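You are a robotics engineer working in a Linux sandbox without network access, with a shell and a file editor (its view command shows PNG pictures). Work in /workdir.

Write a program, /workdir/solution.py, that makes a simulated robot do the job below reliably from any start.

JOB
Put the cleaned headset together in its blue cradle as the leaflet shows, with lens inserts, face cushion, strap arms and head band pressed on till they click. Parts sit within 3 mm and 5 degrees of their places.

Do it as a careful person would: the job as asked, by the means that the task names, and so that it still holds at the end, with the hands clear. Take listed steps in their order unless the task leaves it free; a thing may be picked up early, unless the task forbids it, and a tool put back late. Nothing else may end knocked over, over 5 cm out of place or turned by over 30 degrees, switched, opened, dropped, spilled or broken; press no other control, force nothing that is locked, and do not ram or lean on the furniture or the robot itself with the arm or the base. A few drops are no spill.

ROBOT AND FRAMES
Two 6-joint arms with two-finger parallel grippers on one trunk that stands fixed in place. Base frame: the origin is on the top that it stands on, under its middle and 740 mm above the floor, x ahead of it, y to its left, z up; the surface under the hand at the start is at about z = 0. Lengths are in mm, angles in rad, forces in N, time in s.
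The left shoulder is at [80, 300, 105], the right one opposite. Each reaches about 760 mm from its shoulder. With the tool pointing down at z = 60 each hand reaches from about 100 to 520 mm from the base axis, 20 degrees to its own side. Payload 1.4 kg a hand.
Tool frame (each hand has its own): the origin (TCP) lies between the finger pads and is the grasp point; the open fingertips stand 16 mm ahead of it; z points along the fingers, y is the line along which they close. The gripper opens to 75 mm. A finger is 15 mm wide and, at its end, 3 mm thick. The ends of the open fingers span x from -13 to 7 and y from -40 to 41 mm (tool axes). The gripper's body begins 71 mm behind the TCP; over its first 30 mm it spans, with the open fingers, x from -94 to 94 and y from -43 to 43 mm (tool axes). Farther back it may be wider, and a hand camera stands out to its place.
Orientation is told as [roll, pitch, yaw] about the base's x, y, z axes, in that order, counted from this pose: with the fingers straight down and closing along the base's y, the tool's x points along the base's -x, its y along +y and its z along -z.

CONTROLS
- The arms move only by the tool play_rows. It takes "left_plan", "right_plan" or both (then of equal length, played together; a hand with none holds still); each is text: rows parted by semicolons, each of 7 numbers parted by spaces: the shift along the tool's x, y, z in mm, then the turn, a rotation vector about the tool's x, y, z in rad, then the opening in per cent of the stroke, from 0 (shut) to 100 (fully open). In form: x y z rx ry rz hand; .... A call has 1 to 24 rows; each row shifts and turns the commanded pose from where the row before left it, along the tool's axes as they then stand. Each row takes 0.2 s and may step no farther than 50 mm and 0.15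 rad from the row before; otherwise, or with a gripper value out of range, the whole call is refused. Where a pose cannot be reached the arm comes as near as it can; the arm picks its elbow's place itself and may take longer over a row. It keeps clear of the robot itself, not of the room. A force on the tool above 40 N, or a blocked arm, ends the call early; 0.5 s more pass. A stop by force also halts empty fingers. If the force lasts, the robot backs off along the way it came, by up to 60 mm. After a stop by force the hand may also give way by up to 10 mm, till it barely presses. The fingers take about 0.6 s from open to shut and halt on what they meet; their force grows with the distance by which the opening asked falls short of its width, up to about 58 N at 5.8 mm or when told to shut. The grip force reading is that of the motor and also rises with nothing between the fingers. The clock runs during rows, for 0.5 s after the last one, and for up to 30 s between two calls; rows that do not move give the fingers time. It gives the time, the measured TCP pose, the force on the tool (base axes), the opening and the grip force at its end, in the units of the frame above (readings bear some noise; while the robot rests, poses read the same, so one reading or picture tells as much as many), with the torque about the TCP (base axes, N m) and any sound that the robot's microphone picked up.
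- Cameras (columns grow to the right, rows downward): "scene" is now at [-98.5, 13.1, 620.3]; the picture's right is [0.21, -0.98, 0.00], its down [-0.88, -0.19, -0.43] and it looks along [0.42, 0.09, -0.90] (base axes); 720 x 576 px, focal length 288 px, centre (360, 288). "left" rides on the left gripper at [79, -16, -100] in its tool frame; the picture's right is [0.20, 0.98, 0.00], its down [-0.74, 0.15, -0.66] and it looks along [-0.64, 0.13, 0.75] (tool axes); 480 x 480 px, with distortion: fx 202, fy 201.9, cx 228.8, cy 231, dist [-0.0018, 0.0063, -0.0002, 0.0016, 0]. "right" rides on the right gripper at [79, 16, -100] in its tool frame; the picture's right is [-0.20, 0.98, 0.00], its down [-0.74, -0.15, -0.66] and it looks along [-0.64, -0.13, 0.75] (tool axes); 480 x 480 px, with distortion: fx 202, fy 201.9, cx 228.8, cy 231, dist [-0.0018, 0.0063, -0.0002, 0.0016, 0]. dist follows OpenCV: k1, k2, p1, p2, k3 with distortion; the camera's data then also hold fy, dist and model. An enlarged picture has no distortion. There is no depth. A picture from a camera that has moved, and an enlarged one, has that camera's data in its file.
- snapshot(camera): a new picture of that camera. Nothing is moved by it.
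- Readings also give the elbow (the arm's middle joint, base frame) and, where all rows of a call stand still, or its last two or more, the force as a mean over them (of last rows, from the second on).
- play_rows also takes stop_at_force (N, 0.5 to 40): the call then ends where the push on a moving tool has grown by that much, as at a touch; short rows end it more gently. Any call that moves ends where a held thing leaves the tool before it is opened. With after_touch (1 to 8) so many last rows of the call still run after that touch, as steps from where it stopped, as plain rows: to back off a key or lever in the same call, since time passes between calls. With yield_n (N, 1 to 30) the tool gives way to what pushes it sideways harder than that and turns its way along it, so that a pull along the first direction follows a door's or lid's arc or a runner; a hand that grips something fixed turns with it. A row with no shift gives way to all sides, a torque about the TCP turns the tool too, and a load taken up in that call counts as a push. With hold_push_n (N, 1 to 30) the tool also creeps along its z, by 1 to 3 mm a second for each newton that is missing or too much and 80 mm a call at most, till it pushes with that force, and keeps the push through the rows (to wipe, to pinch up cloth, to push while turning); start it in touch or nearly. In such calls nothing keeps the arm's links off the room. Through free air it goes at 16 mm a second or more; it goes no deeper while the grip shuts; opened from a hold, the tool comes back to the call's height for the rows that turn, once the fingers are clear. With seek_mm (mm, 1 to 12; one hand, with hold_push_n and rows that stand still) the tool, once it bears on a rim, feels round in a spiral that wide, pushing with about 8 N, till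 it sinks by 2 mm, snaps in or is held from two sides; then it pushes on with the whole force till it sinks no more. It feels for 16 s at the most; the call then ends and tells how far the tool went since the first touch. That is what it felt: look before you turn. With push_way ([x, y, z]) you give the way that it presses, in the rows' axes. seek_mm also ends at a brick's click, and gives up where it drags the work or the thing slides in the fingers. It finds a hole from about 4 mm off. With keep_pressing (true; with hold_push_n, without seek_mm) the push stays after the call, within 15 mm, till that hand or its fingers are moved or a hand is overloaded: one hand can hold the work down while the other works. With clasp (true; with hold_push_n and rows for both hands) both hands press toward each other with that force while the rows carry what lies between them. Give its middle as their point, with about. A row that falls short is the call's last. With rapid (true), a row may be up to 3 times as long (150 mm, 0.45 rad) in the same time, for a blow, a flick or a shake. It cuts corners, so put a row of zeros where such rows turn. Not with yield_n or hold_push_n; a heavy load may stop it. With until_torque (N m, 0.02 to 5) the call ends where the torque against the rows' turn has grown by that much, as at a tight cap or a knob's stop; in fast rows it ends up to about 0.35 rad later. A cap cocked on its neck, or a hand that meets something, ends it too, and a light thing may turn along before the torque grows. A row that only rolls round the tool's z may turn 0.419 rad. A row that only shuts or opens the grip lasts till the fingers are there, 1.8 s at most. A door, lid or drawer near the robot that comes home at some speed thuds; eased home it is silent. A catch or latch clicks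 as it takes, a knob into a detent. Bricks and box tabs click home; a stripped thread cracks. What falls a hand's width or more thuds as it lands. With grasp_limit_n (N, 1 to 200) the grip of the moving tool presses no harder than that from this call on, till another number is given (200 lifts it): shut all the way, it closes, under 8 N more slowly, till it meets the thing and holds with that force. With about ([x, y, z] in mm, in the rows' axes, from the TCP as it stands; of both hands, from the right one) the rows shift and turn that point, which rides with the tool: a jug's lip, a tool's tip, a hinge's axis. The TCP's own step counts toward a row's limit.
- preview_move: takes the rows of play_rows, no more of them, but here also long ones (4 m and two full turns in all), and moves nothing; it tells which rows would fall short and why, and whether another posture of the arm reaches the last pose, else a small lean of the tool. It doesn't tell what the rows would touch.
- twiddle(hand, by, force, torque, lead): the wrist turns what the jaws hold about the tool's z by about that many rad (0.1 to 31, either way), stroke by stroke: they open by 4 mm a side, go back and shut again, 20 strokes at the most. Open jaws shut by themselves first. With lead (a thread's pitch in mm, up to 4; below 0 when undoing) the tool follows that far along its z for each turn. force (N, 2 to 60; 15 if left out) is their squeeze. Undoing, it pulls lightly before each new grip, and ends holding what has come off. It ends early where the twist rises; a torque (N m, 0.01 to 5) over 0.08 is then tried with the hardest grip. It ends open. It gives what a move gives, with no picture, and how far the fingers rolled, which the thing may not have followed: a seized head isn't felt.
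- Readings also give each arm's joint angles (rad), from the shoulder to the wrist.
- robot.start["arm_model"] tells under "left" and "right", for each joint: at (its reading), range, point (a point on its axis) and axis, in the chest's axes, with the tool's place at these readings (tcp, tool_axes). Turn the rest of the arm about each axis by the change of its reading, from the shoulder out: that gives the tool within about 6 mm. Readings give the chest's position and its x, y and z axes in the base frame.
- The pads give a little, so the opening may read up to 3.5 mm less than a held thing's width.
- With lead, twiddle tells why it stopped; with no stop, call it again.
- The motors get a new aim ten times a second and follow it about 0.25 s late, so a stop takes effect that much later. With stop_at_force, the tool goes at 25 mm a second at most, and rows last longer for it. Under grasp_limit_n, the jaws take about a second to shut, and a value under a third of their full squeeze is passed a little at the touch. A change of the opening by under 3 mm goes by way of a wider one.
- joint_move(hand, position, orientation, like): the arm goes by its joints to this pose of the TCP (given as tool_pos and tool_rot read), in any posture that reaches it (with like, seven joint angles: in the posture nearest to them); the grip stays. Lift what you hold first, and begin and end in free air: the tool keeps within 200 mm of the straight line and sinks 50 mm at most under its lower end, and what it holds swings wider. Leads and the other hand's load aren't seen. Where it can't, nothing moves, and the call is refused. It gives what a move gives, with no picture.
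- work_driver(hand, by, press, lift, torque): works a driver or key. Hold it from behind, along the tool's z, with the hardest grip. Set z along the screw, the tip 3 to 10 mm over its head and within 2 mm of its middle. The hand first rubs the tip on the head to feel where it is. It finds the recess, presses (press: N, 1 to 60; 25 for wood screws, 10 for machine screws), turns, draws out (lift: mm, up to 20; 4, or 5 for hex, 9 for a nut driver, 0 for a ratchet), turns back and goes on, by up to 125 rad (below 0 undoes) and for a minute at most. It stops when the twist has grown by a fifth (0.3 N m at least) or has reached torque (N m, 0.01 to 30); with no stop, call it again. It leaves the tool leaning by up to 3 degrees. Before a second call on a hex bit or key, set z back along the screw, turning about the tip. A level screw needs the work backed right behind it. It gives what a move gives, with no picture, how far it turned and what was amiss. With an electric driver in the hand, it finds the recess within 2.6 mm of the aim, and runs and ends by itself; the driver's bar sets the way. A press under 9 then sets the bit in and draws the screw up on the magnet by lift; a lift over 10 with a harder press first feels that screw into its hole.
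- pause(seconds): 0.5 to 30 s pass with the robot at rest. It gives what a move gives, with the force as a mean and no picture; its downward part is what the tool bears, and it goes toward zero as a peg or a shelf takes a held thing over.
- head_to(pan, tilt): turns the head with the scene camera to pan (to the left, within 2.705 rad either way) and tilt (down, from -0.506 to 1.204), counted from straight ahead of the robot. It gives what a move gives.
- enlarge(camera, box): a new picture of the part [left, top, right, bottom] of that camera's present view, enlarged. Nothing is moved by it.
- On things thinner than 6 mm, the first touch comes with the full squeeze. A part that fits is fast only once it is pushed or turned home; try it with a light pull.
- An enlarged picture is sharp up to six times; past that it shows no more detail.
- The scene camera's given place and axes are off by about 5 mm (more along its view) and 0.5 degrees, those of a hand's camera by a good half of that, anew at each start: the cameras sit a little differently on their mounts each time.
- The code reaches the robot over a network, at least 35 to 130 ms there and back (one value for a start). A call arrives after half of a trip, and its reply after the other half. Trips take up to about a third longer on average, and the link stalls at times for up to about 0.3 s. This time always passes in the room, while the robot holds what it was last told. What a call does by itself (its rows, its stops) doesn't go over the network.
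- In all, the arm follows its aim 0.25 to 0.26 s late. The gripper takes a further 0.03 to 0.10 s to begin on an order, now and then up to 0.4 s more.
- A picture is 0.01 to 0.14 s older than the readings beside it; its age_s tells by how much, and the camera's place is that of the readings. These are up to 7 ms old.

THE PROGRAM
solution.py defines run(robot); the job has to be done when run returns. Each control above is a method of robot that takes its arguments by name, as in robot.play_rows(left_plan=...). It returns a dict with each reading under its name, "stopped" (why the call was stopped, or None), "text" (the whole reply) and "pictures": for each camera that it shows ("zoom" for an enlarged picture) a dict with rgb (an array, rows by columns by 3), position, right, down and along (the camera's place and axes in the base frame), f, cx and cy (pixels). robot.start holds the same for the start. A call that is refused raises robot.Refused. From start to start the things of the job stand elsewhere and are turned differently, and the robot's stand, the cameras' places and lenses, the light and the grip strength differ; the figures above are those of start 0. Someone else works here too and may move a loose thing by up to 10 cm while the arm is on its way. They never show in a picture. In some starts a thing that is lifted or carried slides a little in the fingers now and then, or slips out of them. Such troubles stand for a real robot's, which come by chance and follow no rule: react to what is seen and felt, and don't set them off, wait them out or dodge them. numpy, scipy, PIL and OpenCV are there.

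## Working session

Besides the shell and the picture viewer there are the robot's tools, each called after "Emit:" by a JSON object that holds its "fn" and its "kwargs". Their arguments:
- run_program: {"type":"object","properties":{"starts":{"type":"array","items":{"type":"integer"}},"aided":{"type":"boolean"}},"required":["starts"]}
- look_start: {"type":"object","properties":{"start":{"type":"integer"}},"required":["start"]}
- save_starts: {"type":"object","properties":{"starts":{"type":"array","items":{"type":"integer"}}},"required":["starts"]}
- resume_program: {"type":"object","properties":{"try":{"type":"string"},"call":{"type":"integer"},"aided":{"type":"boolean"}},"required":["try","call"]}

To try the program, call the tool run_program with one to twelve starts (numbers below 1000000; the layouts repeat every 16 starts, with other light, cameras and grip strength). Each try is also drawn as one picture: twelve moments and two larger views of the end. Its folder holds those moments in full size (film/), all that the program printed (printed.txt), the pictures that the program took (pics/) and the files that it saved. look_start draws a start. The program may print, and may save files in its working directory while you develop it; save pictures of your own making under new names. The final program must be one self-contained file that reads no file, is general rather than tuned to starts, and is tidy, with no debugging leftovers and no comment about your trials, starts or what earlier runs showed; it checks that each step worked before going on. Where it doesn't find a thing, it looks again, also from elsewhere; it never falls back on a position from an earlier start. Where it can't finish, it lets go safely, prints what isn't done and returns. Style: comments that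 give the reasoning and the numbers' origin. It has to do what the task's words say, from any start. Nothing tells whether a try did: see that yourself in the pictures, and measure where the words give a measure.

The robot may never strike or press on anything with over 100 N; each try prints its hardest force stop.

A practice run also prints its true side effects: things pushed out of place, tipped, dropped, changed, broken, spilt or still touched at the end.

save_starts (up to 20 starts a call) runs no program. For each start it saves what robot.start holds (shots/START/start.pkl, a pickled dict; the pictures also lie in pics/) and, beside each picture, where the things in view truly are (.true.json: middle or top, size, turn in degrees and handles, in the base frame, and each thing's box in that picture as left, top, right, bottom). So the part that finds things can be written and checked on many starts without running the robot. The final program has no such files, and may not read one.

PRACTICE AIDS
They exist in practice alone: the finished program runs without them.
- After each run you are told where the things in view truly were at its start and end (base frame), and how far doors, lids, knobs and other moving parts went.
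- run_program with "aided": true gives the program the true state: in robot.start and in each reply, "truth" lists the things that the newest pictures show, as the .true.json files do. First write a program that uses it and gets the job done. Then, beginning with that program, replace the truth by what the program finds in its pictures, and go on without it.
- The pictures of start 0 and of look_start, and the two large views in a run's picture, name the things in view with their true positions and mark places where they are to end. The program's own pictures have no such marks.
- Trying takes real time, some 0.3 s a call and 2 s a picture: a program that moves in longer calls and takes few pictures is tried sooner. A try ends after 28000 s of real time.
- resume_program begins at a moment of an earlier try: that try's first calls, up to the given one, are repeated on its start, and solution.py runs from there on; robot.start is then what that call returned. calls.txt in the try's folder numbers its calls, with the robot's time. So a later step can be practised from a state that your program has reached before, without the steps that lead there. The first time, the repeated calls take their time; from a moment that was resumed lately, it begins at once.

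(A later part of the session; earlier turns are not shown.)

```bash
cd /workdir; ls; wc -l src/* dev/*; cat build.sh
```

```text
__pycache__
build.sh
dev
pics
runs
shots
solution.py
src
start0
   70 src/10_poses.py
   88 src/20_kin.py
  232 src/30_shapes.py
  209 src/40_fit.py
  143 src/50_arm.py
  141 src/60_plan.py
  146 src/80_job.py
   65 dev/base.py
   34 dev/calib.py
   52 dev/collect1.py
   26 dev/collect2.py
   23 dev/colstat.py
   27 dev/exp1.py
   24 dev/exp2.py
   30 dev/exp3.py
   70 dev/hooks.py
   39 dev/kin.py
   21 dev/lib.py
    8 dev/m.py
   62 dev/models.py
    9 dev/mont.py
    1 dev/order.py
   37 dev/plan_test.py
   15 dev/rect.py
  130 dev/vis.py
 1702 total
#!/bin/sh
# build.sh [extra dev files]: concatenates src (and the dev files) into solution.py
cd /workdir; cat src/*.py "$@" > solution.py; python3 -m py_compile solution.py
```

```bash
cd /workdir; cat src/10_poses.py src/20_kin.py src/30_shapes.py
```

```text
import itertools

import cv2
import numpy as np
from scipy.spatial import cKDTree
from scipy.spatial.transform import Rotation

# ---------------------------------------------------------------------------
# Poses: 4 x 4 matrices, lengths in mm, angles in rad
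# ---------------------------------------------------------------------------

X, Y, Z = np.eye(3)
DOWN = np.diag([-1.0, 1, -1, 1])  # the tool at orientation [0, 0, 0]


def pose(place=(0, 0, 0), turn=(0, 0, 0)):
    """A pose from a place and a rotation vector."""
    T = np.eye(4)
    T[:3, :3] = cv2.Rodrigues(np.asarray(turn, float))[0]
    T[:3, 3] = place
    return T


def twist(T):
    """The place and the rotation vector of a pose, as six numbers."""
    return np.r_[T[:3, 3], Rotation.from_matrix(T[:3, :3]).as_rotvec()]


def inv(T):
    back = np.eye(4)
    back[:3, :3] = T[:3, :3].T
    back[:3, 3] = -T[:3, 3] @ T[:3, :3]
    return back


def apply(T, points):
    return np.asarray(points, float) @ T[:3, :3].T + T[:3, 3]


def raised(T, height):
    return pose(height * Z) @ T


def heading(T):
    return np.arctan2(T[1, 0], T[0, 0])


def norm(v):
    return np.linalg.norm(v, axis=-1)


class Frame:
    """A pose that rides on another one (on the base frame if there is none)."""

    def __init__(self, local, parent=None):
        self.local, self.parent = local, parent

    @property
    def world(self):
        return self.parent.world @ self.local if self.parent else self.local

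    def lineage(self):
        return [self] + (self.parent.lineage() if self.parent else [])

    def ride(self, parent):
        """Change the parent without moving."""
        self.local = inv(parent.world) @ self.world if parent else self.world
        self.parent = parent


# ---------------------------------------------------------------------------
# Kinematics and bulk of an arm. Link lengths and joint ranges are those of
# robot.start["arm_model"], without its third joint, which cannot move.
# ---------------------------------------------------------------------------

SIDES = {"left": 1, "right": -1}
LOWEST = np.array([-2.583, -1.536, 0.5, -1.536, 0.035, -2.059])  # the elbow stays 0.5 rad bent
HIGHEST = np.array([3.019, 2.059, 3.054, 1.536, 3.107, 2.059])
UPPER_ARM, FOREARM, WRIST, HAND = 264.0, (-60.0, 0, 245.0), 74.2, (44.0, 0, 166.1)
PAD = np.array([0, 0, 8.5])  # middle of the round fingertip: 16 mm less half the finger's width


def arm_base(side):
    return np.array([60.0, 300 * SIDES[side], 105])


def joint_frames(side, q):
    """The frame after each joint, the joint axes in those frames, and the tool's pose."""
    s = SIDES[side]
    axes = (-s * Z, Y, Y, Y, -s * X, -s * Z)
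    offsets = (arm_base(side), 20 * X, UPPER_ARM * Z, FOREARM, WRIST * Z, 0 * Z)
    T, frames = np.eye(4), []
    for axis, offset, angle in zip(axes, offsets, q - [0, 0, 0, 0, np.pi / 2, 0]):
        T = T @ pose(offset, axis * angle)
        frames.append(T)
    return frames, axes, T @ pose(HAND)


def forward(side, q):
    return joint_frames(side, q)[2]


def inverse(side, T):
    """Joint angles, elbow up. Beyond reach the elbow comes out straight, which is out of range."""
    s = SIDES[side]
    wrist = T[:3, 3] - T[:3, :3] @ HAND - arm_base(side)
    azimuth = np.arctan2(wrist[1], wrist[0])
    M = pose(turn=-azimuth * Z)[:3, :3] @ T[:3, :3]
    pitch = np.arctan2(M[0, 2], M[2, 2]) % (2 * np.pi)
    out = np.hypot(wrist[0], wrist[1]) - 20 - WRIST * np.sin(pitch)
    up = wrist[2] - WRIST * np.cos(pitch)
    forearm = norm(FOREARM)
    bend = np.arccos(np.clip((out ** 2 + up ** 2 - UPPER_ARM ** 2 - forearm ** 2) / (2 * UPPER_ARM * forearm), -1, 1))
    shoulder = np.arctan2(out, up) - np.arctan2(forearm * np.sin(bend), UPPER_ARM + forearm * np.cos(bend))
    elbow = bend - np.arctan2(FOREARM[0], FOREARM[2])
    return np.array([-s * azimuth, shoulder, elbow, pitch - shoulder - elbow,
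                     np.pi / 2 + s * np.arcsin(np.clip(M[1, 2], -1, 1)), -s * np.arctan2(M[1, 0], M[1, 1])])


def leeway(q):
    """How far the nearest joint is from the end of its range."""
    return min((q - LOWEST).min(), (HIGHEST - q).min())


def jacobian(side, q, point):
    """How a point that rides with the tool moves with each joint (3 x 6)."""
    frames, axes, _ = joint_frames(side, q)
    return np.array([np.cross(T[:3, :3] @ axis, point - T[:3, 3]) for T, axis in zip(frames, axes)]).T


# A finger is a wedge with a fin toward -x. Levels: z, least x, greatest x, thickness.
FINGER = ((14.5, -4, 4, 3), (9, -11, 7, 3.4), (2, -17, 7, 4.6), (-7, -24, 7, 7), (-18, -33, 7, 11),
          (-31, -44, 7, 16), (-45, -58, 9, 22), (-60, -92, 11, 26))


def hand_spheres(side, width):
    """The gripper as spheres (x, y, z, radius) in the tool frame."""
    spheres = [(x, way * (width + t) / 2, z, t / 2) for z, x0, x1, t in FINGER for way in (-1, 1)
               for x in np.linspace(x0 + t / 2, x1 - t / 2, 2 if z > 10 else 4)]
    spheres += [(x, y, -86, 22) for x in (-76, -44, -10) for y in (-26, 26)]
    lens_side = -16 * SIDES[side]
    spheres += [(-44, 0, -125, 36), (10, lens_side / 3, -125, 12), (35, lens_side / 2, -118, 12),
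                (58, lens_side, -114, 12), (85, lens_side, -108, 22)]
    return np.array(spheres, float)


# The links as spheres: joint frame, then x, y, z in it and the radius.
LINKS = ([(1, 0, 0, z, 48) for z in (70, 135, 200)] + [(2, 0, 0, 0, 55)]
         + [(2, -60, 0, z, 42) for z in (30, 85, 140, 195)] + [(3, 0, 0, 0, 48), (3, 0, 0, 40, 48), (4, 0, 0, 0, 48)])


def arm_spheres(side, q, hand):
    """The links and the given tool-frame spheres in the base frame."""
    frames, _, tool = joint_frames(side, q)
    links = np.array([np.r_[apply(frames[j], place), radius] for j, *place, radius in LINKS])
    return np.vstack([links, np.c_[apply(tool, hand[:, :3]), hand[:, 3]]])


# ---------------------------------------------------------------------------
# Shapes, as measured with the cameras. Each stands on z = 0 with its long
# side along x; the visor's nose notch and the rings' gaps face -y.
# ---------------------------------------------------------------------------

SHARP, SMOOTH, PLAIN = 2, 1, 0  # which edges of a solid show: creases too, its outline, none


def loft(rings, kind=SMOOTH):
    """A closed solid through rings of equally many points: vertices, triangles, kind."""
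    rings = np.asarray(rings, float)
    count, n, _ = rings.shape
    vertices = np.vstack([rings.reshape(-1, 3), rings[0].mean(0), rings[-1].mean(0)])
    i = np.arange(n)
    j = (i + 1) % n
    last = (count - 1) * n
    faces = [np.c_[j, i, np.full(n, count * n)], np.c_[i + last, j + last, np.full(n, count * n + 1)]]
    for a in range(0, last, n):
        faces += [np.c_[i + a, j + a, j + a + n], np.c_[i + a, j + a + n, i + a + n]]
    faces = np.vstack(faces)
    return vertices, faces if np.linalg.det(vertices[faces]).sum() > 0 else faces[:, ::-1], kind


def level(xy, z):
    return np.c_[xy, np.full(len(xy), float(z))]


def lathe(x, y, profile, n=28, kind=SMOOTH):
    """A round solid from (radius, z) pairs; the polygon is widened to the circle's mean radius."""
    a = np.arange(n) * 2 * np.pi / n
    circle = np.c_[np.cos(a), np.sin(a)] * (1 + (1 - np.cos(np.pi / n)) * 2 / 3)
    return loft([level(r * circle + [x, y], z) for r, z in profile], kind)


def disc(x, y, radius, z, n=28):
    """A round mark on a face: a glass, a hole, a screw head."""
    return lathe(x, y, [(radius, z + 0.05), (radius - 1, z + 0.1)], n)


def rounded(a, b, r, n):
    """The outline of a rectangle with half sides a, b and corners of radius r in n pieces."""
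    t = np.linspace(0, np.pi / 2, n + 1)
    return np.vstack([np.c_[sx * (a - r) + r * np.cos(t + u), sy * (b - r) + r * np.sin(t + u)]
                      for sx, sy, u in ((1, -1, -np.pi / 2), (1, 1, 0), (-1, 1, np.pi / 2), (-1, -1, np.pi))])


def box(x, y, a, b, z0, z1, fillet=0.0, kind=SMOOTH):
    if not fillet:
        return loft([level(np.array([[a, -b], [a, b], [-a, b], [-a, -b]]) + [x, y], z) for z in (z0, z1)], kind)
    near = 0.29 * fillet  # 1 - cos 45 degrees
    steps = [(fillet, z0), (near, z0 + near), (0, z0 + fillet), (0, z1 - fillet), (near, z1 - near), (fillet, z1)]
    return loft([level(rounded(a - d, b - d, max(fillet - d, 0.05), 2) + [x, y], z) for d, z in steps], kind)


def sweep(path, sections):
    """Rings from cross-sections (outward, z) along a level path."""
    d = np.diff(path, axis=0)
    d /= norm(d)[:, None]
    along = np.vstack([d[:1], d[1:] + d[:-1], d[-1:]])
    along /= norm(along)[:, None]
    return np.array([np.c_[p + np.outer(s[:, 0], [u[1], -u[0]]), s[:, 1]] for p, u, s in zip(path, along, sections)])


class Mesh:
    """Solids that can be drawn: which edges show from a camera, and what they hide."""

    def __init__(self, solids):
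        starts = np.cumsum([0] + [len(v) for v, _, _ in solids])
        self.vertices = np.vstack([v for v, _, _ in solids])
        self.faces = np.vstack([f + start for (_, f, _), start in zip(solids, starts)])
        corners = self.vertices[self.faces]
        cross = np.cross(corners[:, 1] - corners[:, 0], corners[:, 2] - corners[:, 0])
        self.areas = norm(cross) / 2
        self.normals = cross / (2 * self.areas[:, None] + 1e-12)
        # Each edge belongs to two faces, so sorting pairs them up.
        edges = np.sort(self.faces[:, [0, 1, 1, 2, 2, 0]].reshape(-1, 2), axis=1)
        order = np.lexsort(edges.T)
        pairs = (order // 3).reshape(-1, 2)
        kinds = np.concatenate([np.full(len(f), kind) for _, f, kind in solids])[pairs[:, 0]]
        flatness = (self.normals[pairs[:, 0]] * self.normals[pairs[:, 1]]).sum(1)
        keep = (flatness < 0.99999) & (kinds != PLAIN)
        self.edges, self.pairs = edges[order[::2]][keep], pairs[keep]
        self.creases = ((flatness < 0.5) & (kinds == SHARP))[keep]

    def surface(self, count):
        """Points strewn evenly over the faces."""
        rng = np.random.default_rng(0)
        total = np.cumsum(self.areas)
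        faces = self.faces[np.searchsorted(total, (np.arange(count) + 0.5) / count * total[-1])]
        return (self.vertices[faces] * rng.dirichlet(np.ones(3), count)[:, :, None]).sum(1)

    def facing(self, T):
        return ((inv(T)[:3, 3] - self.vertices[self.faces[:, 0]]) * self.normals).sum(1) > 0

    def nearness(self, T, rays):
        """1 / depth of the nearest face along each ray (x, y, 1), or 0. T is the pose in the camera."""
        corners = apply(T, self.vertices)[self.faces[self.facing(T)]]
        corners = corners[np.abs(np.linalg.det(corners)) > 1e-6]
        if not len(corners) or not len(rays):
            return np.zeros(len(rays))
        # A ray hits a triangle where it is a positive mix of the three corners.
        mix = np.linalg.inv(corners).astype(np.float32)
        rays = level(rays, 1).astype(np.float32)
        a, b, c = (rays @ mix[:, :, k].T for k in range(3))
        return np.where(np.minimum(np.minimum(a, b), c) >= 0, a + b + c, 0).max(1)

    def outline(self, T, spacing):
        """Points on the edges that face the camera, with their normals in the picture."""
        front = self.facing(T)[self.pairs]
        index = np.flatnonzero((front[:, 0] != front[:, 1]) | (front[:, 0] & self.creases))
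        ends = apply(T, self.vertices)[self.edges[index]]
        ahead = ends[:, :, 2].min(1) > 15
        index, ends = index[ahead], ends[ahead]
        span = np.diff(ends[:, :, :2] / ends[:, :, 2:], axis=1)[:, 0]
        length = np.minimum(norm(span), 3)
        total = np.cumsum(length)
        at = np.arange(spacing / 2, length.sum() - 1e-9, spacing)
        k = np.searchsorted(total, at)
        t = 1 - (total[k] - at) / length[k]
        t = t * ends[k, 0, 2] / (t * ends[k, 0, 2] + (1 - t) * ends[k, 1, 2])  # undo the perspective
        points = ends[k, 0] + t[:, None] * (ends[k, 1] - ends[k, 0])
        normals = span[k, ::-1] * [1, -1] / norm(span[k])[:, None]
        out = self.normals[self.pairs[index[k]]].sum(1) @ T[:3, :3].T
        inward = (normals * (out[:, :2] - out[:, 2:] * points[:, :2] / points[:, 2:])).sum(1) < 0
        normals[inward] *= -1
        return points, normals


PLATE, BARREL_TOP, PIN_TOP = 53.0, 61.0, 70.0  # heights on the visor, from the table
BARREL, PIN, SOCKET = (32.0, 4.0), 75.0, 91.5  # places on the visor, either side of its middle
BOTH = (-1, 1)


def cradle_shape():
    solids = [box(0, 0, 115, 70, 0, 8, 1.5, SHARP)]
    for s, t in itertools.product(BOTH, BOTH):
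        solids += [disc(s * 103, t * 58, 3.8, 9.2, 12), box(s * 40, t * 53.1, 12.7, 6.8, 6, 23.8, 1.5)]
    return Mesh(solids)


def visor_shape():
    def face(a, b, r, z):
        return level(np.vstack([rounded(a, b, r, 6), [[-18.6, -b], [-7.85, -24.3], [7.85, -24.3], [18.6, -b]]]), z)

    solids = [loft([face(84.9, 46, 29.5, z) for z in (8, 48.5)]),
              loft([face(82.8, 44.7, 29.2, z) for z in (49.5, PLATE)], SHARP)]
    for s in BOTH:
        x, y = s * BARREL[0], BARREL[1]
        solids += [lathe(x, y, [(18.9, PLATE), (18.9, 57), (17, BARREL_TOP)]), disc(x, y, 15.9, BARREL_TOP),
                   lathe(s * PIN, 0, [(2.9, PLATE), (2.9, PIN_TOP - 2), (1.9, PIN_TOP)], 10),
                   box(s * SOCKET, 0, 6.35, 14.3, 18, PLATE)]
    return Mesh(solids)


def lens_shape():
    return Mesh([lathe(0, 0, [(23, 0), (23, 12.2), (22, 13.2)], 36), disc(0, 0, 17.8, 13.2, 36)])


def open_ring(back=()):
    """The middle line of the spacer and the cushion, from one side of the gap round to the other."""
    corners = rounded(PIN, 37, 22, 4)
    return np.vstack([[[23, -37]], corners[:10], np.array([[x, 37] for x in back]).reshape(-1, 2),
                      corners[10:], [[-23, -37]]])


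def spacer_shape():
    path, wall, height = open_ring(), 3.83, 9.85
    solids = [loft(sweep(path, [np.array([[-wall, 0], [wall, 0], [wall, height], [-wall, height]])] * len(path)), SHARP)]
    for s in BOTH:
        solids += [lathe(s * PIN, 0, [(7.55, 0), (7.55, height + 0.02)], 16, SHARP), disc(s * PIN, 0, 3.3, height, 12)]
    return Mesh(solids)


def cushion_shape():
    def section(top):  # a hard base 8.1 mm high under a rounded pad of foam
        foam = top - 8.1
        half = np.array([[4.34, 0], [4.34, 8.1], [5.89, 8.4], [6.29, 8.1 + 0.27 * foam], [4.97, 8.1 + 0.92 * foam],
                         [2.64, 8.1 + 1.04 * foam]])
        return np.vstack([half, half[::-1] * [-1, 1]])

    tops = [21.4, 25.4, 27.4, 29.4, 30.4, 31.3, 31.8, 30.9, 30.1, 27.9, 25.8, 22.4, 21.3]
    ring = loft(sweep(open_ring((35, 15, -15, -35)), [section(top) for top in tops + tops[::-1]]))
    return Mesh([ring] + [lathe(s * PIN, 0, [(7.36, 0), (7.36, 9)], 16) for s in BOTH])


def strap_shape():
    def blade(*steps):
        return loft([level(rounded(a, b, 0.8, 2), z) for a, b, z in steps])

    return Mesh([blade((2, 9.5, 0), (3, 11, 2), (3, 11, 93)), box(0, 0, 6, 14, 92, 99, 1.2),
                 blade((3, 11, 99), (3, 11, 118.3), (2, 9.3, 120))])


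def band_shape():
    t = np.linspace(0, np.pi, 21)
    path = np.c_[91.7 * np.cos(t), 27.4 + 52.3 * np.sin(t)]
    arch = sweep(path, [np.array([[-1.8, -13.3], [1.8, -13.3], [1.8, 13.3], [-1.8, 13.3]])] * len(path))
    return Mesh([loft(arch[:, :, [0, 2, 1]]), box(0, 0, 30.9, 16.75, 70.85, 88.8, 3),
                 lathe(0, 0, [(11.95, 88.8), (11.95, 91.5)], 24)]
                + [box(s * SOCKET, 0, 6.5, 14.4, 0, 26.7) for s in BOTH])


def rack_shape():
    return Mesh([box(0, 0, 50, 25, 0, 8, kind=SHARP)] + [box(s * 28, 0, 10.3, 18.5, 8, 30, kind=SHARP) for s in BOTH])


def leaflet_shape():
    """A board that leans back from its front edge at y = 0."""
    return Mesh([loft([[[x, 0, 0], [x, 4, 0], [x, 141, 263], [x, 137, 265]] for x in (-210, 210)])])


def gripper_shape(width):
    """The gripper as its own camera sees it."""
    levels = ((16, -0.44, 1.16, 1.57, 1.94), (13, -8.05, 6.96, 2.12, 1.99), (-12.1, -27.2, 5.87, 7.57, 6.52),
              (-48, -56, 6.3, 22.2, 17.8))
    finger = np.array([[[x0, 0, z], [x1, 0, z], [x1, t1, z], [x0, t0, z]] for z, x0, x1, t1, t0 in levels])
    return Mesh([loft((finger + [0, width / 2, 0]) * [1, s, 1]) for s in BOTH]
                + [box(-40, 0, 52, 80, -170, -47, kind=PLAIN)])


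class Thing(Frame):
    """A shape at a pose."""

    def __init__(self, name, mesh, local=np.eye(4), parent=None):
        super().__init__(local, parent)
        self.name, self.mesh = name, mesh
        self.cloud = mesh.surface(int(min(mesh.areas.sum() / 5, 12000)))  # a point every 2 to 3 mm

    def corners(self):
        return apply(self.world, self.mesh.vertices)
```

```bash
cd /workdir; cat src/40_fit.py src/50_arm.py
```

```text
# ---------------------------------------------------------------------------
# Measuring: the shapes' edges are laid on the edges in the pictures
# ---------------------------------------------------------------------------


def camera_pose(picture):
    u, _, v = np.linalg.svd(np.c_[picture["right"], picture["down"], picture["along"]])
    T = pose(picture["position"])
    T[:3, :3] = u @ v
    return T


class View:
    """A picture, the frame of its camera, and the things and spheres that may block the sight."""

    def __init__(self, picture, camera, things=(), spheres=np.zeros((0, 4))):
        self.rgb, self.camera, self.things, self.spheres = picture["rgb"], camera, list(things), spheres
        self.smooth = cv2.GaussianBlur(self.rgb.astype(np.float32), (0, 0), 0.8)
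        self.f, self.centre = picture["f"], np.array([picture["cx"], picture["cy"]])
        self.size = np.array(self.rgb.shape[1::-1])

    def pixels(self, points):
        """Where points of the base frame show."""
        local = apply(inv(self.camera.world), points)
        return local[..., :2] / np.maximum(local[..., 2:], 1) * self.f + self.centre

    def behind_spheres(self, points):
        eye = self.camera.world[:3, 3]
        sight, centres = points - eye, self.spheres[:, :3] - eye
        along = sight / norm(sight)[:, None] @ centres.T
        return (((centres ** 2).sum(1) - along ** 2 < self.spheres[:, 3] ** 2)
                & (along > 0) & (along < norm(sight)[:, None])).any(1)

    def outline(self, thing, gap=4):
        """The thing's edge points that nothing hides, in its own frame, and their normals."""
        to_camera = inv(self.camera.world)
        T = to_camera @ thing.world
        points, normals = thing.mesh.outline(T, gap / self.f)
        rays = points[:, :2] / points[:, 2:]
        pixels = rays * self.f + self.centre
        k = np.flatnonzero(((pixels > 3) & (pixels < self.size - 4)).all(1))
        k = k[thing.mesh.nearness(T, rays[k] + normals[k] * 0.3 / self.f) < 1 / (points[k, 2] - 0.8)]
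        k = k[~self.behind_spheres(apply(self.camera.world, points[k]))]
        for other in self.things:
            if other is thing or not len(k):
                continue
            extent = self.pixels(other.corners())
            if (extent.min(0) > pixels[k].max(0)).any() or (extent.max(0) < pixels[k].min(0)).any():
                continue
            for aside in (-3, 3):  # an edge within 3 pixels of being hidden is left out too
                near = other.mesh.nearness(to_camera @ other.world, rays[k] + normals[k] * aside / self.f)
                k = k[near < 1 / (points[k, 2] - 1.5)]
        return apply(inv(T), points[k]), normals[k]

    def edges_across(self, pixels, normals, reach):
        """The three strongest edges along each normal: their offsets in pixels and their contrast."""
        steps = np.arange(-reach - 2, reach + 3)
        profile = 0
        for aside in (-1.5, 0, 1.5):
            at = pixels[:, None] + aside * (normals[:, ::-1] * [-1, 1])[:, None] + steps[:, None] * normals[:, None]
            profile = profile + cv2.remap(self.smooth, (at - 0.5).astype(np.float32), None, cv2.INTER_LINEAR,
                                          borderMode=cv2.BORDER_REPLICATE) / 3
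        slope = norm(profile[:, 2:] - profile[:, :-2])
        before, here, after = slope[:, :-2], slope[:, 1:-1], slope[:, 2:]
        light = (profile[:, 3:-1] + profile[:, 1:-3]).mean(2) / 2 + 40
        contrast = np.where((here > before) & (here >= after), here / light, 0)
        offsets = steps[2:-2] + 0.5 * (before - after) / np.minimum(before - 2 * here + after, -1e-6)
        best = np.argsort(-contrast, axis=1)[:, :3]
        contrast = np.take_along_axis(contrast, best, 1)
        return np.where(contrast > 0.06, np.take_along_axis(offsets, best, 1), 99), contrast  # 0.06: above the grain

    def edge_distances(self, covered):
        """For each of 8 directions, how far each pixel is from an edge; none count on the covered things."""
        gx, gy = (cv2.Sobel(self.smooth, cv2.CV_32F, *way) / 4 for way in ((1, 0), (0, 1)))
        xx, yy, xy = (gx * gx).sum(2), (gy * gy).sum(2), (gx * gy).sum(2)
        angle = np.arctan2(2 * xy, xx - yy) / 2
        contrast = 1000 * np.sqrt(xx + yy) / (self.smooth.mean(2) + 40)
        edges = cv2.Canny((contrast * np.cos(angle)).astype(np.int16), (contrast * np.sin(angle)).astype(np.int16),
                          55, 90, L2gradient=True) > 0
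        edges &= cv2.dilate(self.mask(covered), np.ones((7, 7), np.uint8)) == 0
        return np.array([cv2.distanceTransform((~(edges & (np.cos(2 * (angle - a)) > 0.75))).astype(np.uint8), cv2.DIST_L2, 3)
                         for a in np.arange(8) * np.pi / 8])

    def mask(self, things):
        mask = np.zeros(self.rgb.shape[:2], np.uint8)
        for thing in things:
            for triangle in np.clip(self.pixels(thing.corners()), -9999, 9999).astype(np.int32)[thing.mesh.faces]:
                cv2.fillConvexPoly(mask, triangle, 1)
        return mask


def spread(shift, turn):
    return np.array([shift] * 3 + [turn] * 3)


def level_spread(shift, turn):
    """For a thing that stands on the table: it only slides and turns about z."""
    return np.array([shift, shift, 0.01, 1e-4, 1e-4, turn])


class Fit:
    """Least squares over some frames, each held to where it was by its expected error."""

    def __init__(self, free):
        self.frames = list(free)
        self.before = [frame.local for frame in self.frames]
        self.stiffness = 1 / np.concatenate(list(free.values())) ** 2
        self.found = {}

    def slopes(self, view, thing, points, normals):
        """How far each point moves along its normal, in pixels, with each frame's twist."""
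        camera = view.camera.world
        points = apply(thing.world, points)
        local = apply(inv(camera), points)
        pull = view.f / local[:, 2:] * np.c_[normals, -(normals * local[:, :2]).sum(1) / local[:, 2]] @ camera[:3, :3].T
        columns = []
        for frame in self.frames:
            sign = (frame in thing.lineage()) - (frame in view.camera.lineage())
            own = sign * pull @ frame.world[:3, :3]
            columns += [own, np.cross(apply(inv(frame.world), points), own)]
        return np.hstack(columns)

    def step(self, terms):
        """One Gauss-Newton step over (slopes, misses, weights) terms."""
        drift = np.concatenate([twist(inv(T) @ frame.local) for T, frame in zip(self.before, self.frames)])
        matrix, target = np.diag(self.stiffness), -self.stiffness * drift
        for slopes, misses, weights in terms:
            matrix += slopes.T * weights @ slopes
            target += slopes.T * weights @ misses
        self.covariance = np.linalg.inv(matrix)
        for frame, change in zip(self.frames, (self.covariance @ target).reshape(-1, 6)):
            frame.local = frame.local @ pose(change[:3], change[3:])

    def rough(self, pairs, covered=()):
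        """Search the whole range of expected errors for the poses at which most outline points lie near an edge.

        Thousands of guesses are scored with a wide tolerance; the best 150 then each climb on their own
        as it narrows, so that a near miss on the wrong edges cannot crowd out the right fit.
        """
        rng, sigma, sights = np.random.default_rng(0), self.stiffness ** -0.5, []
        for view in dict.fromkeys(view for view, _ in pairs):
            outlines = [(thing, *view.outline(thing)) for seen_in, thing in pairs if seen_in is view]
            pixels = np.vstack([view.pixels(apply(thing.world, points)) for thing, points, _ in outlines])
            if len(pixels) < 20:
                continue
            few = np.unique(np.linspace(0, len(pixels) - 1, 200).astype(int))
            normals = np.vstack([normals for _, _, normals in outlines])[few]
            slopes = [np.vstack([self.slopes(view, thing, points, np.tile(way, (len(points), 1)))
                                 for thing, points, _ in outlines])[few] * sigma for way in np.eye(2)]
            ways = np.round(np.arctan2(normals[:, 1], normals[:, 0]) * 8 / np.pi).astype(int) % 8
            distances = view.edge_distances([t for t in covered if t in view.things and (view, t) not in pairs])
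            sights.append((pixels[few].T.astype(np.float32), np.float32(slopes), ways, distances))
        if not sights:
            return self
        stacked = np.vstack([np.vstack(slopes) for _, slopes, _, _ in sights])
        gains, directions = np.linalg.eigh(stacked.T @ stacked * 2 / len(stacked))  # pixels squared, by direction
        guesses = 1.3 * rng.standard_normal((6000, 1, len(sigma)))
        guesses[0] = 0
        for tolerance in (8, 8, 6, 4, 4, 3, 2, 2):
            scores = -0.5 * (guesses ** 2).sum(-1)
            for pixels, slopes, ways, distances in sights:
                near = 1 / (1 + (distances / tolerance) ** 2)
                near -= 0.7 * np.array([cv2.blur(m, (8 * tolerance,) * 2) for m in near])  # clutter earns nothing
                near[:, [0, -1]] = near[:, :, [0, -1]] = 0
                x, y = (np.clip(at + guesses.astype(np.float32) @ slope.T, 0, end - 1).astype(np.int32)
                        for at, slope, end in zip(pixels, slopes, near.shape[:0:-1]))
                scores += 0.25 * near[ways, y, x].sum(-1)
            best = guesses[np.arange(len(guesses)), scores.argmax(1)][np.argsort(-scores.max(1))[:150]]
            steps = rng.standard_normal((len(best), 30, len(sigma))) * np.minimum(0.6 * tolerance / np.sqrt(np.abs(gains) + 1), 0.4)
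            steps[:, 0] = 0
            guesses = best[:, None] + steps @ directions.T
        for frame, change in zip(self.frames, (best[0] * sigma).reshape(-1, 6)):
            frame.local = frame.local @ pose(change[:3], change[3:])
        return self

    def fine(self, pairs, reaches=(8, 6, 4, 3)):
        """Fit (view, thing) pairs, with a tolerance that narrows from round to round."""
        for reach in reaches:
            tolerance = {8: 4, 6: 2, 4: 1.2, 3: 0.8}[reach]
            matches = []
            for view, thing in pairs:
                points, normals = view.outline(thing)
                self.found[view, thing] = np.zeros(0)
                if len(points):
                    pixels = view.pixels(apply(thing.world, points))
                    matches.append((view, thing, points, normals, pixels, *view.edges_across(pixels, normals, reach)))
            for _ in range(4):
                terms = []
                for view, thing, points, normals, pixels, offsets, contrast in matches:
                    misses = offsets - ((view.pixels(apply(thing.world, points)) - pixels) * normals).sum(1)[:, None]
                    weights = contrast / (contrast + 0.15) / (1 + (misses / tolerance) ** 2) ** 2
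                    best = np.arange(len(points)), weights.argmax(1)
                    self.found[view, thing] = misses[best]
                    # Neighbouring points err together, so each counts for less than its own precision.
                    terms.append((self.slopes(view, thing, points, normals), misses[best],
                                  0.5 * weights[best] / tolerance))
                self.step(terms)
        return self

    def share(self, things, view=None):
        """The share of the things' visible outline that lies on an edge; nan if hardly any of it is in sight."""
        misses = np.concatenate([m for (v, thing), m in self.found.items() if thing in things and view in (v, None)] + [[]])
        return np.mean(np.abs(misses) < 1.5) if len(misses) >= 25 else np.nan

    def undo(self):
        for frame, T in zip(self.frames, self.before):
            frame.local = T


# ---------------------------------------------------------------------------
# Driving an arm. Each joint is a spring with friction: it stops short of its
# command by a lag, and beyond that it pushes in proportion.
# ---------------------------------------------------------------------------

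STROKE = 75.0
STIFFNESS = np.array([80, 80, 80, 10, 10, 10]) * 1e3  # N mm a rad, from command, reading and force in a press
USUAL_LAG = np.array([7, 16, 19, 21, 19, 16]) * 1e-3
SCATTER = 0.003  # a joint that is moved comes to rest about this far from its aim


class Setback(Exception):
    """A step did not come off; the state has to be looked at afresh."""


class Arm:
    def __init__(self, robot, side):
        self.robot, self.side, self.reply = robot, side, robot.start
        self.command, self.opening = self.read_pose(), STROKE
        self.bias = np.zeros(6)  # true joint angles less the read ones, as last seen
        self.lag = {1: USUAL_LAG.copy(), -1: -USUAL_LAG}
        self.tool = Frame(self.command)
        self.camera = Frame(inv(self.command) @ camera_pose(robot.start["pictures"][side]), self.tool)
        self.gripper = Thing("gripper", gripper_shape(STROKE), parent=self.tool)
        self.held, self.clicks = None, 0

    def reading(self, name):
        return self.reply[f"{self.side}_{name}"]

    def read_pose(self):
        return pose(self.reading("tool_pos"), Rotation.from_euler("xyz", self.reading("tool_rot")).as_rotvec()) @ DOWN

    @property
    def q(self):
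        return inverse(self.side, self.read_pose()) + self.bias

    @property
    def aim(self):
        return inverse(self.side, self.command) + self.bias

    def spheres(self):
        return arm_spheres(self.side, self.q, hand_spheres(self.side, self.reading("width")))

    def take_in(self, reply):
        self.reply = reply
        self.tool.local = forward(self.side, self.q)
        self.gripper.mesh = gripper_shape(self.reading("width"))
        self.clicks += str(reply.get("heard")).count("snap")

    def trust_sight(self):
        """Keep the difference between the seen and the read pose for the next moves."""
        self.bias = self.bias + inverse(self.side, self.tool.local) - self.q

    def send(self, aims, rest=2, **options):
        """Command these joint angles one after another, in as many rows as their steps need."""
        steps, q0 = [], self.aim
        for q in aims:
            q = np.clip(q - self.bias, LOWEST + 0.01, HIGHEST - 0.01) + self.bias
            step = twist(inv(forward(self.side, q0)) @ forward(self.side, q))
            count = int(max(norm(step[:3]) / 42, norm(step[3:]) / 0.13)) + 1  # a row may go 50 mm and 0.15 rad
            steps += list(np.linspace(q0, q, count + 1)[1:])
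            q0 = q
        steps += [q0] * rest
        for first in range(0, len(steps), 24):
            rows = []
            for q in steps[first:first + 24]:
                row = np.round(twist(inv(self.command) @ forward(self.side, q - self.bias)), 5)
                self.command = self.command @ pose(row[:3], row[3:])
                rows.append(" ".join(f"{v:.5f}" for v in row) + f" {100 * self.opening / STROKE:.1f}")
            self.take_in(self.robot.play_rows(**{f"{self.side}_plan": ";".join(rows)}, **options))
            if self.reply["stopped"] or "short by" in self.reply["text"]:
                self.regain_command()
                raise Setback(f"{self.side} arm: {self.reply['stopped'] or 'a row fell short'}")

    def regain_command(self):
        """After a broken call the commanded pose is unknown: make it the present one."""
        self.command = self.read_pose()
        if "commanded pose is now the measured one" not in self.reply["text"]:
            self.take_in(self.robot.joint_move(hand=self.side, position=list(self.reading("tool_pos")),
                                               orientation=list(self.reading("tool_rot"))))

    def follow(self, path, free=True):
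        """Go through these joint angles, each joint commanded ahead by its lag."""
        start, aims, way = self.q, [], np.zeros(6)
        lag = np.clip(self.aim - start, self.lag[-1] / 2, self.lag[1] / 2)  # half way in, friction holds a joint still
        before = start
        for q in path:
            going = np.abs(q - before) > 0.0015
            way = np.where(going, np.sign(q - before), way)
            before = np.where(going, q, before)
            lag = np.where(way > 0, self.lag[1], np.where(way < 0, self.lag[-1], lag))
            aims.append(before + lag)
        self.send(aims)
        if free:
            left = self.aim - self.q
            for s in BOTH:
                # The lag is known where the joint slid, and at least this large where it stuck.
                known = (way == s) & ((np.abs(self.q - start) > 0.003) | (s * left > s * self.lag[s]))
                seen = s * np.clip(s * left, 0, 2 * USUAL_LAG)
                self.lag[s] = np.where(known, (self.lag[s] + seen) / 2, self.lag[s])

    def line(self, T, step=10, free=True):
        """Move the tool straight to T."""
        start = self.tool.local
        way = twist(inv(start) @ T)
        count = int(max(norm(way[:3]) / step, norm(way[3:]) / 0.06)) + 1
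        path = [inverse(self.side, start @ pose(way[:3] * t, way[3:] * t)) for t in np.arange(1, count + 1) / count]
        if min(leeway(q - self.bias) for q in path) < -0.03:
            raise Setback(f"{self.side} arm: out of reach")
        self.follow(path, free)

    def trim(self, T, points, within, tries=6):
        """Bring points of the tool frame to where they lie with the tool at T.

        Every joint that moves adds its scatter, so each try moves only those that gain more than they add.
        Height counts less than the level miss, and a turn counts as its travel at 25 mm.
        """
        weights = np.r_[np.tile([1, 1, 0.5], len(points)) / np.sqrt(len(points)), [25] * 3]
        for _ in range(tries):
            now, q = self.tool.local, self.q
            miss = weights * np.r_[(apply(T, points) - apply(now, points)).ravel(), twist(T @ inv(now))[3:]]
            if norm(miss) < within:
                return True
            frames, axes, _ = joint_frames(self.side, q)
            slopes = weights[:, None] * np.vstack([jacobian(self.side, q, p) for p in apply(now, points)]
                                                  + [np.array([F[:3, :3] @ a for F, a in zip(frames, axes)]).T])
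            options = []
            for used in list(itertools.product((0, 1), repeat=6))[1:]:
                part = slopes * used
                change = np.linalg.solve(part.T @ part + 10 * np.eye(6), part.T @ miss)
                options.append((norm(miss - part @ change) ** 2 + SCATTER ** 2 * (part ** 2).sum(), tuple(change)))
            self.follow([q + min(options)[1]])
        return False

    def lean(self, force, point):
        """The change of command that makes the tool push with this force at this point."""
        return jacobian(self.side, self.q, point).T @ force / STIFFNESS

    def grip(self, opening, limit=200):
        self.opening = opening
        self.send([], rest=6, grasp_limit_n=limit)
```

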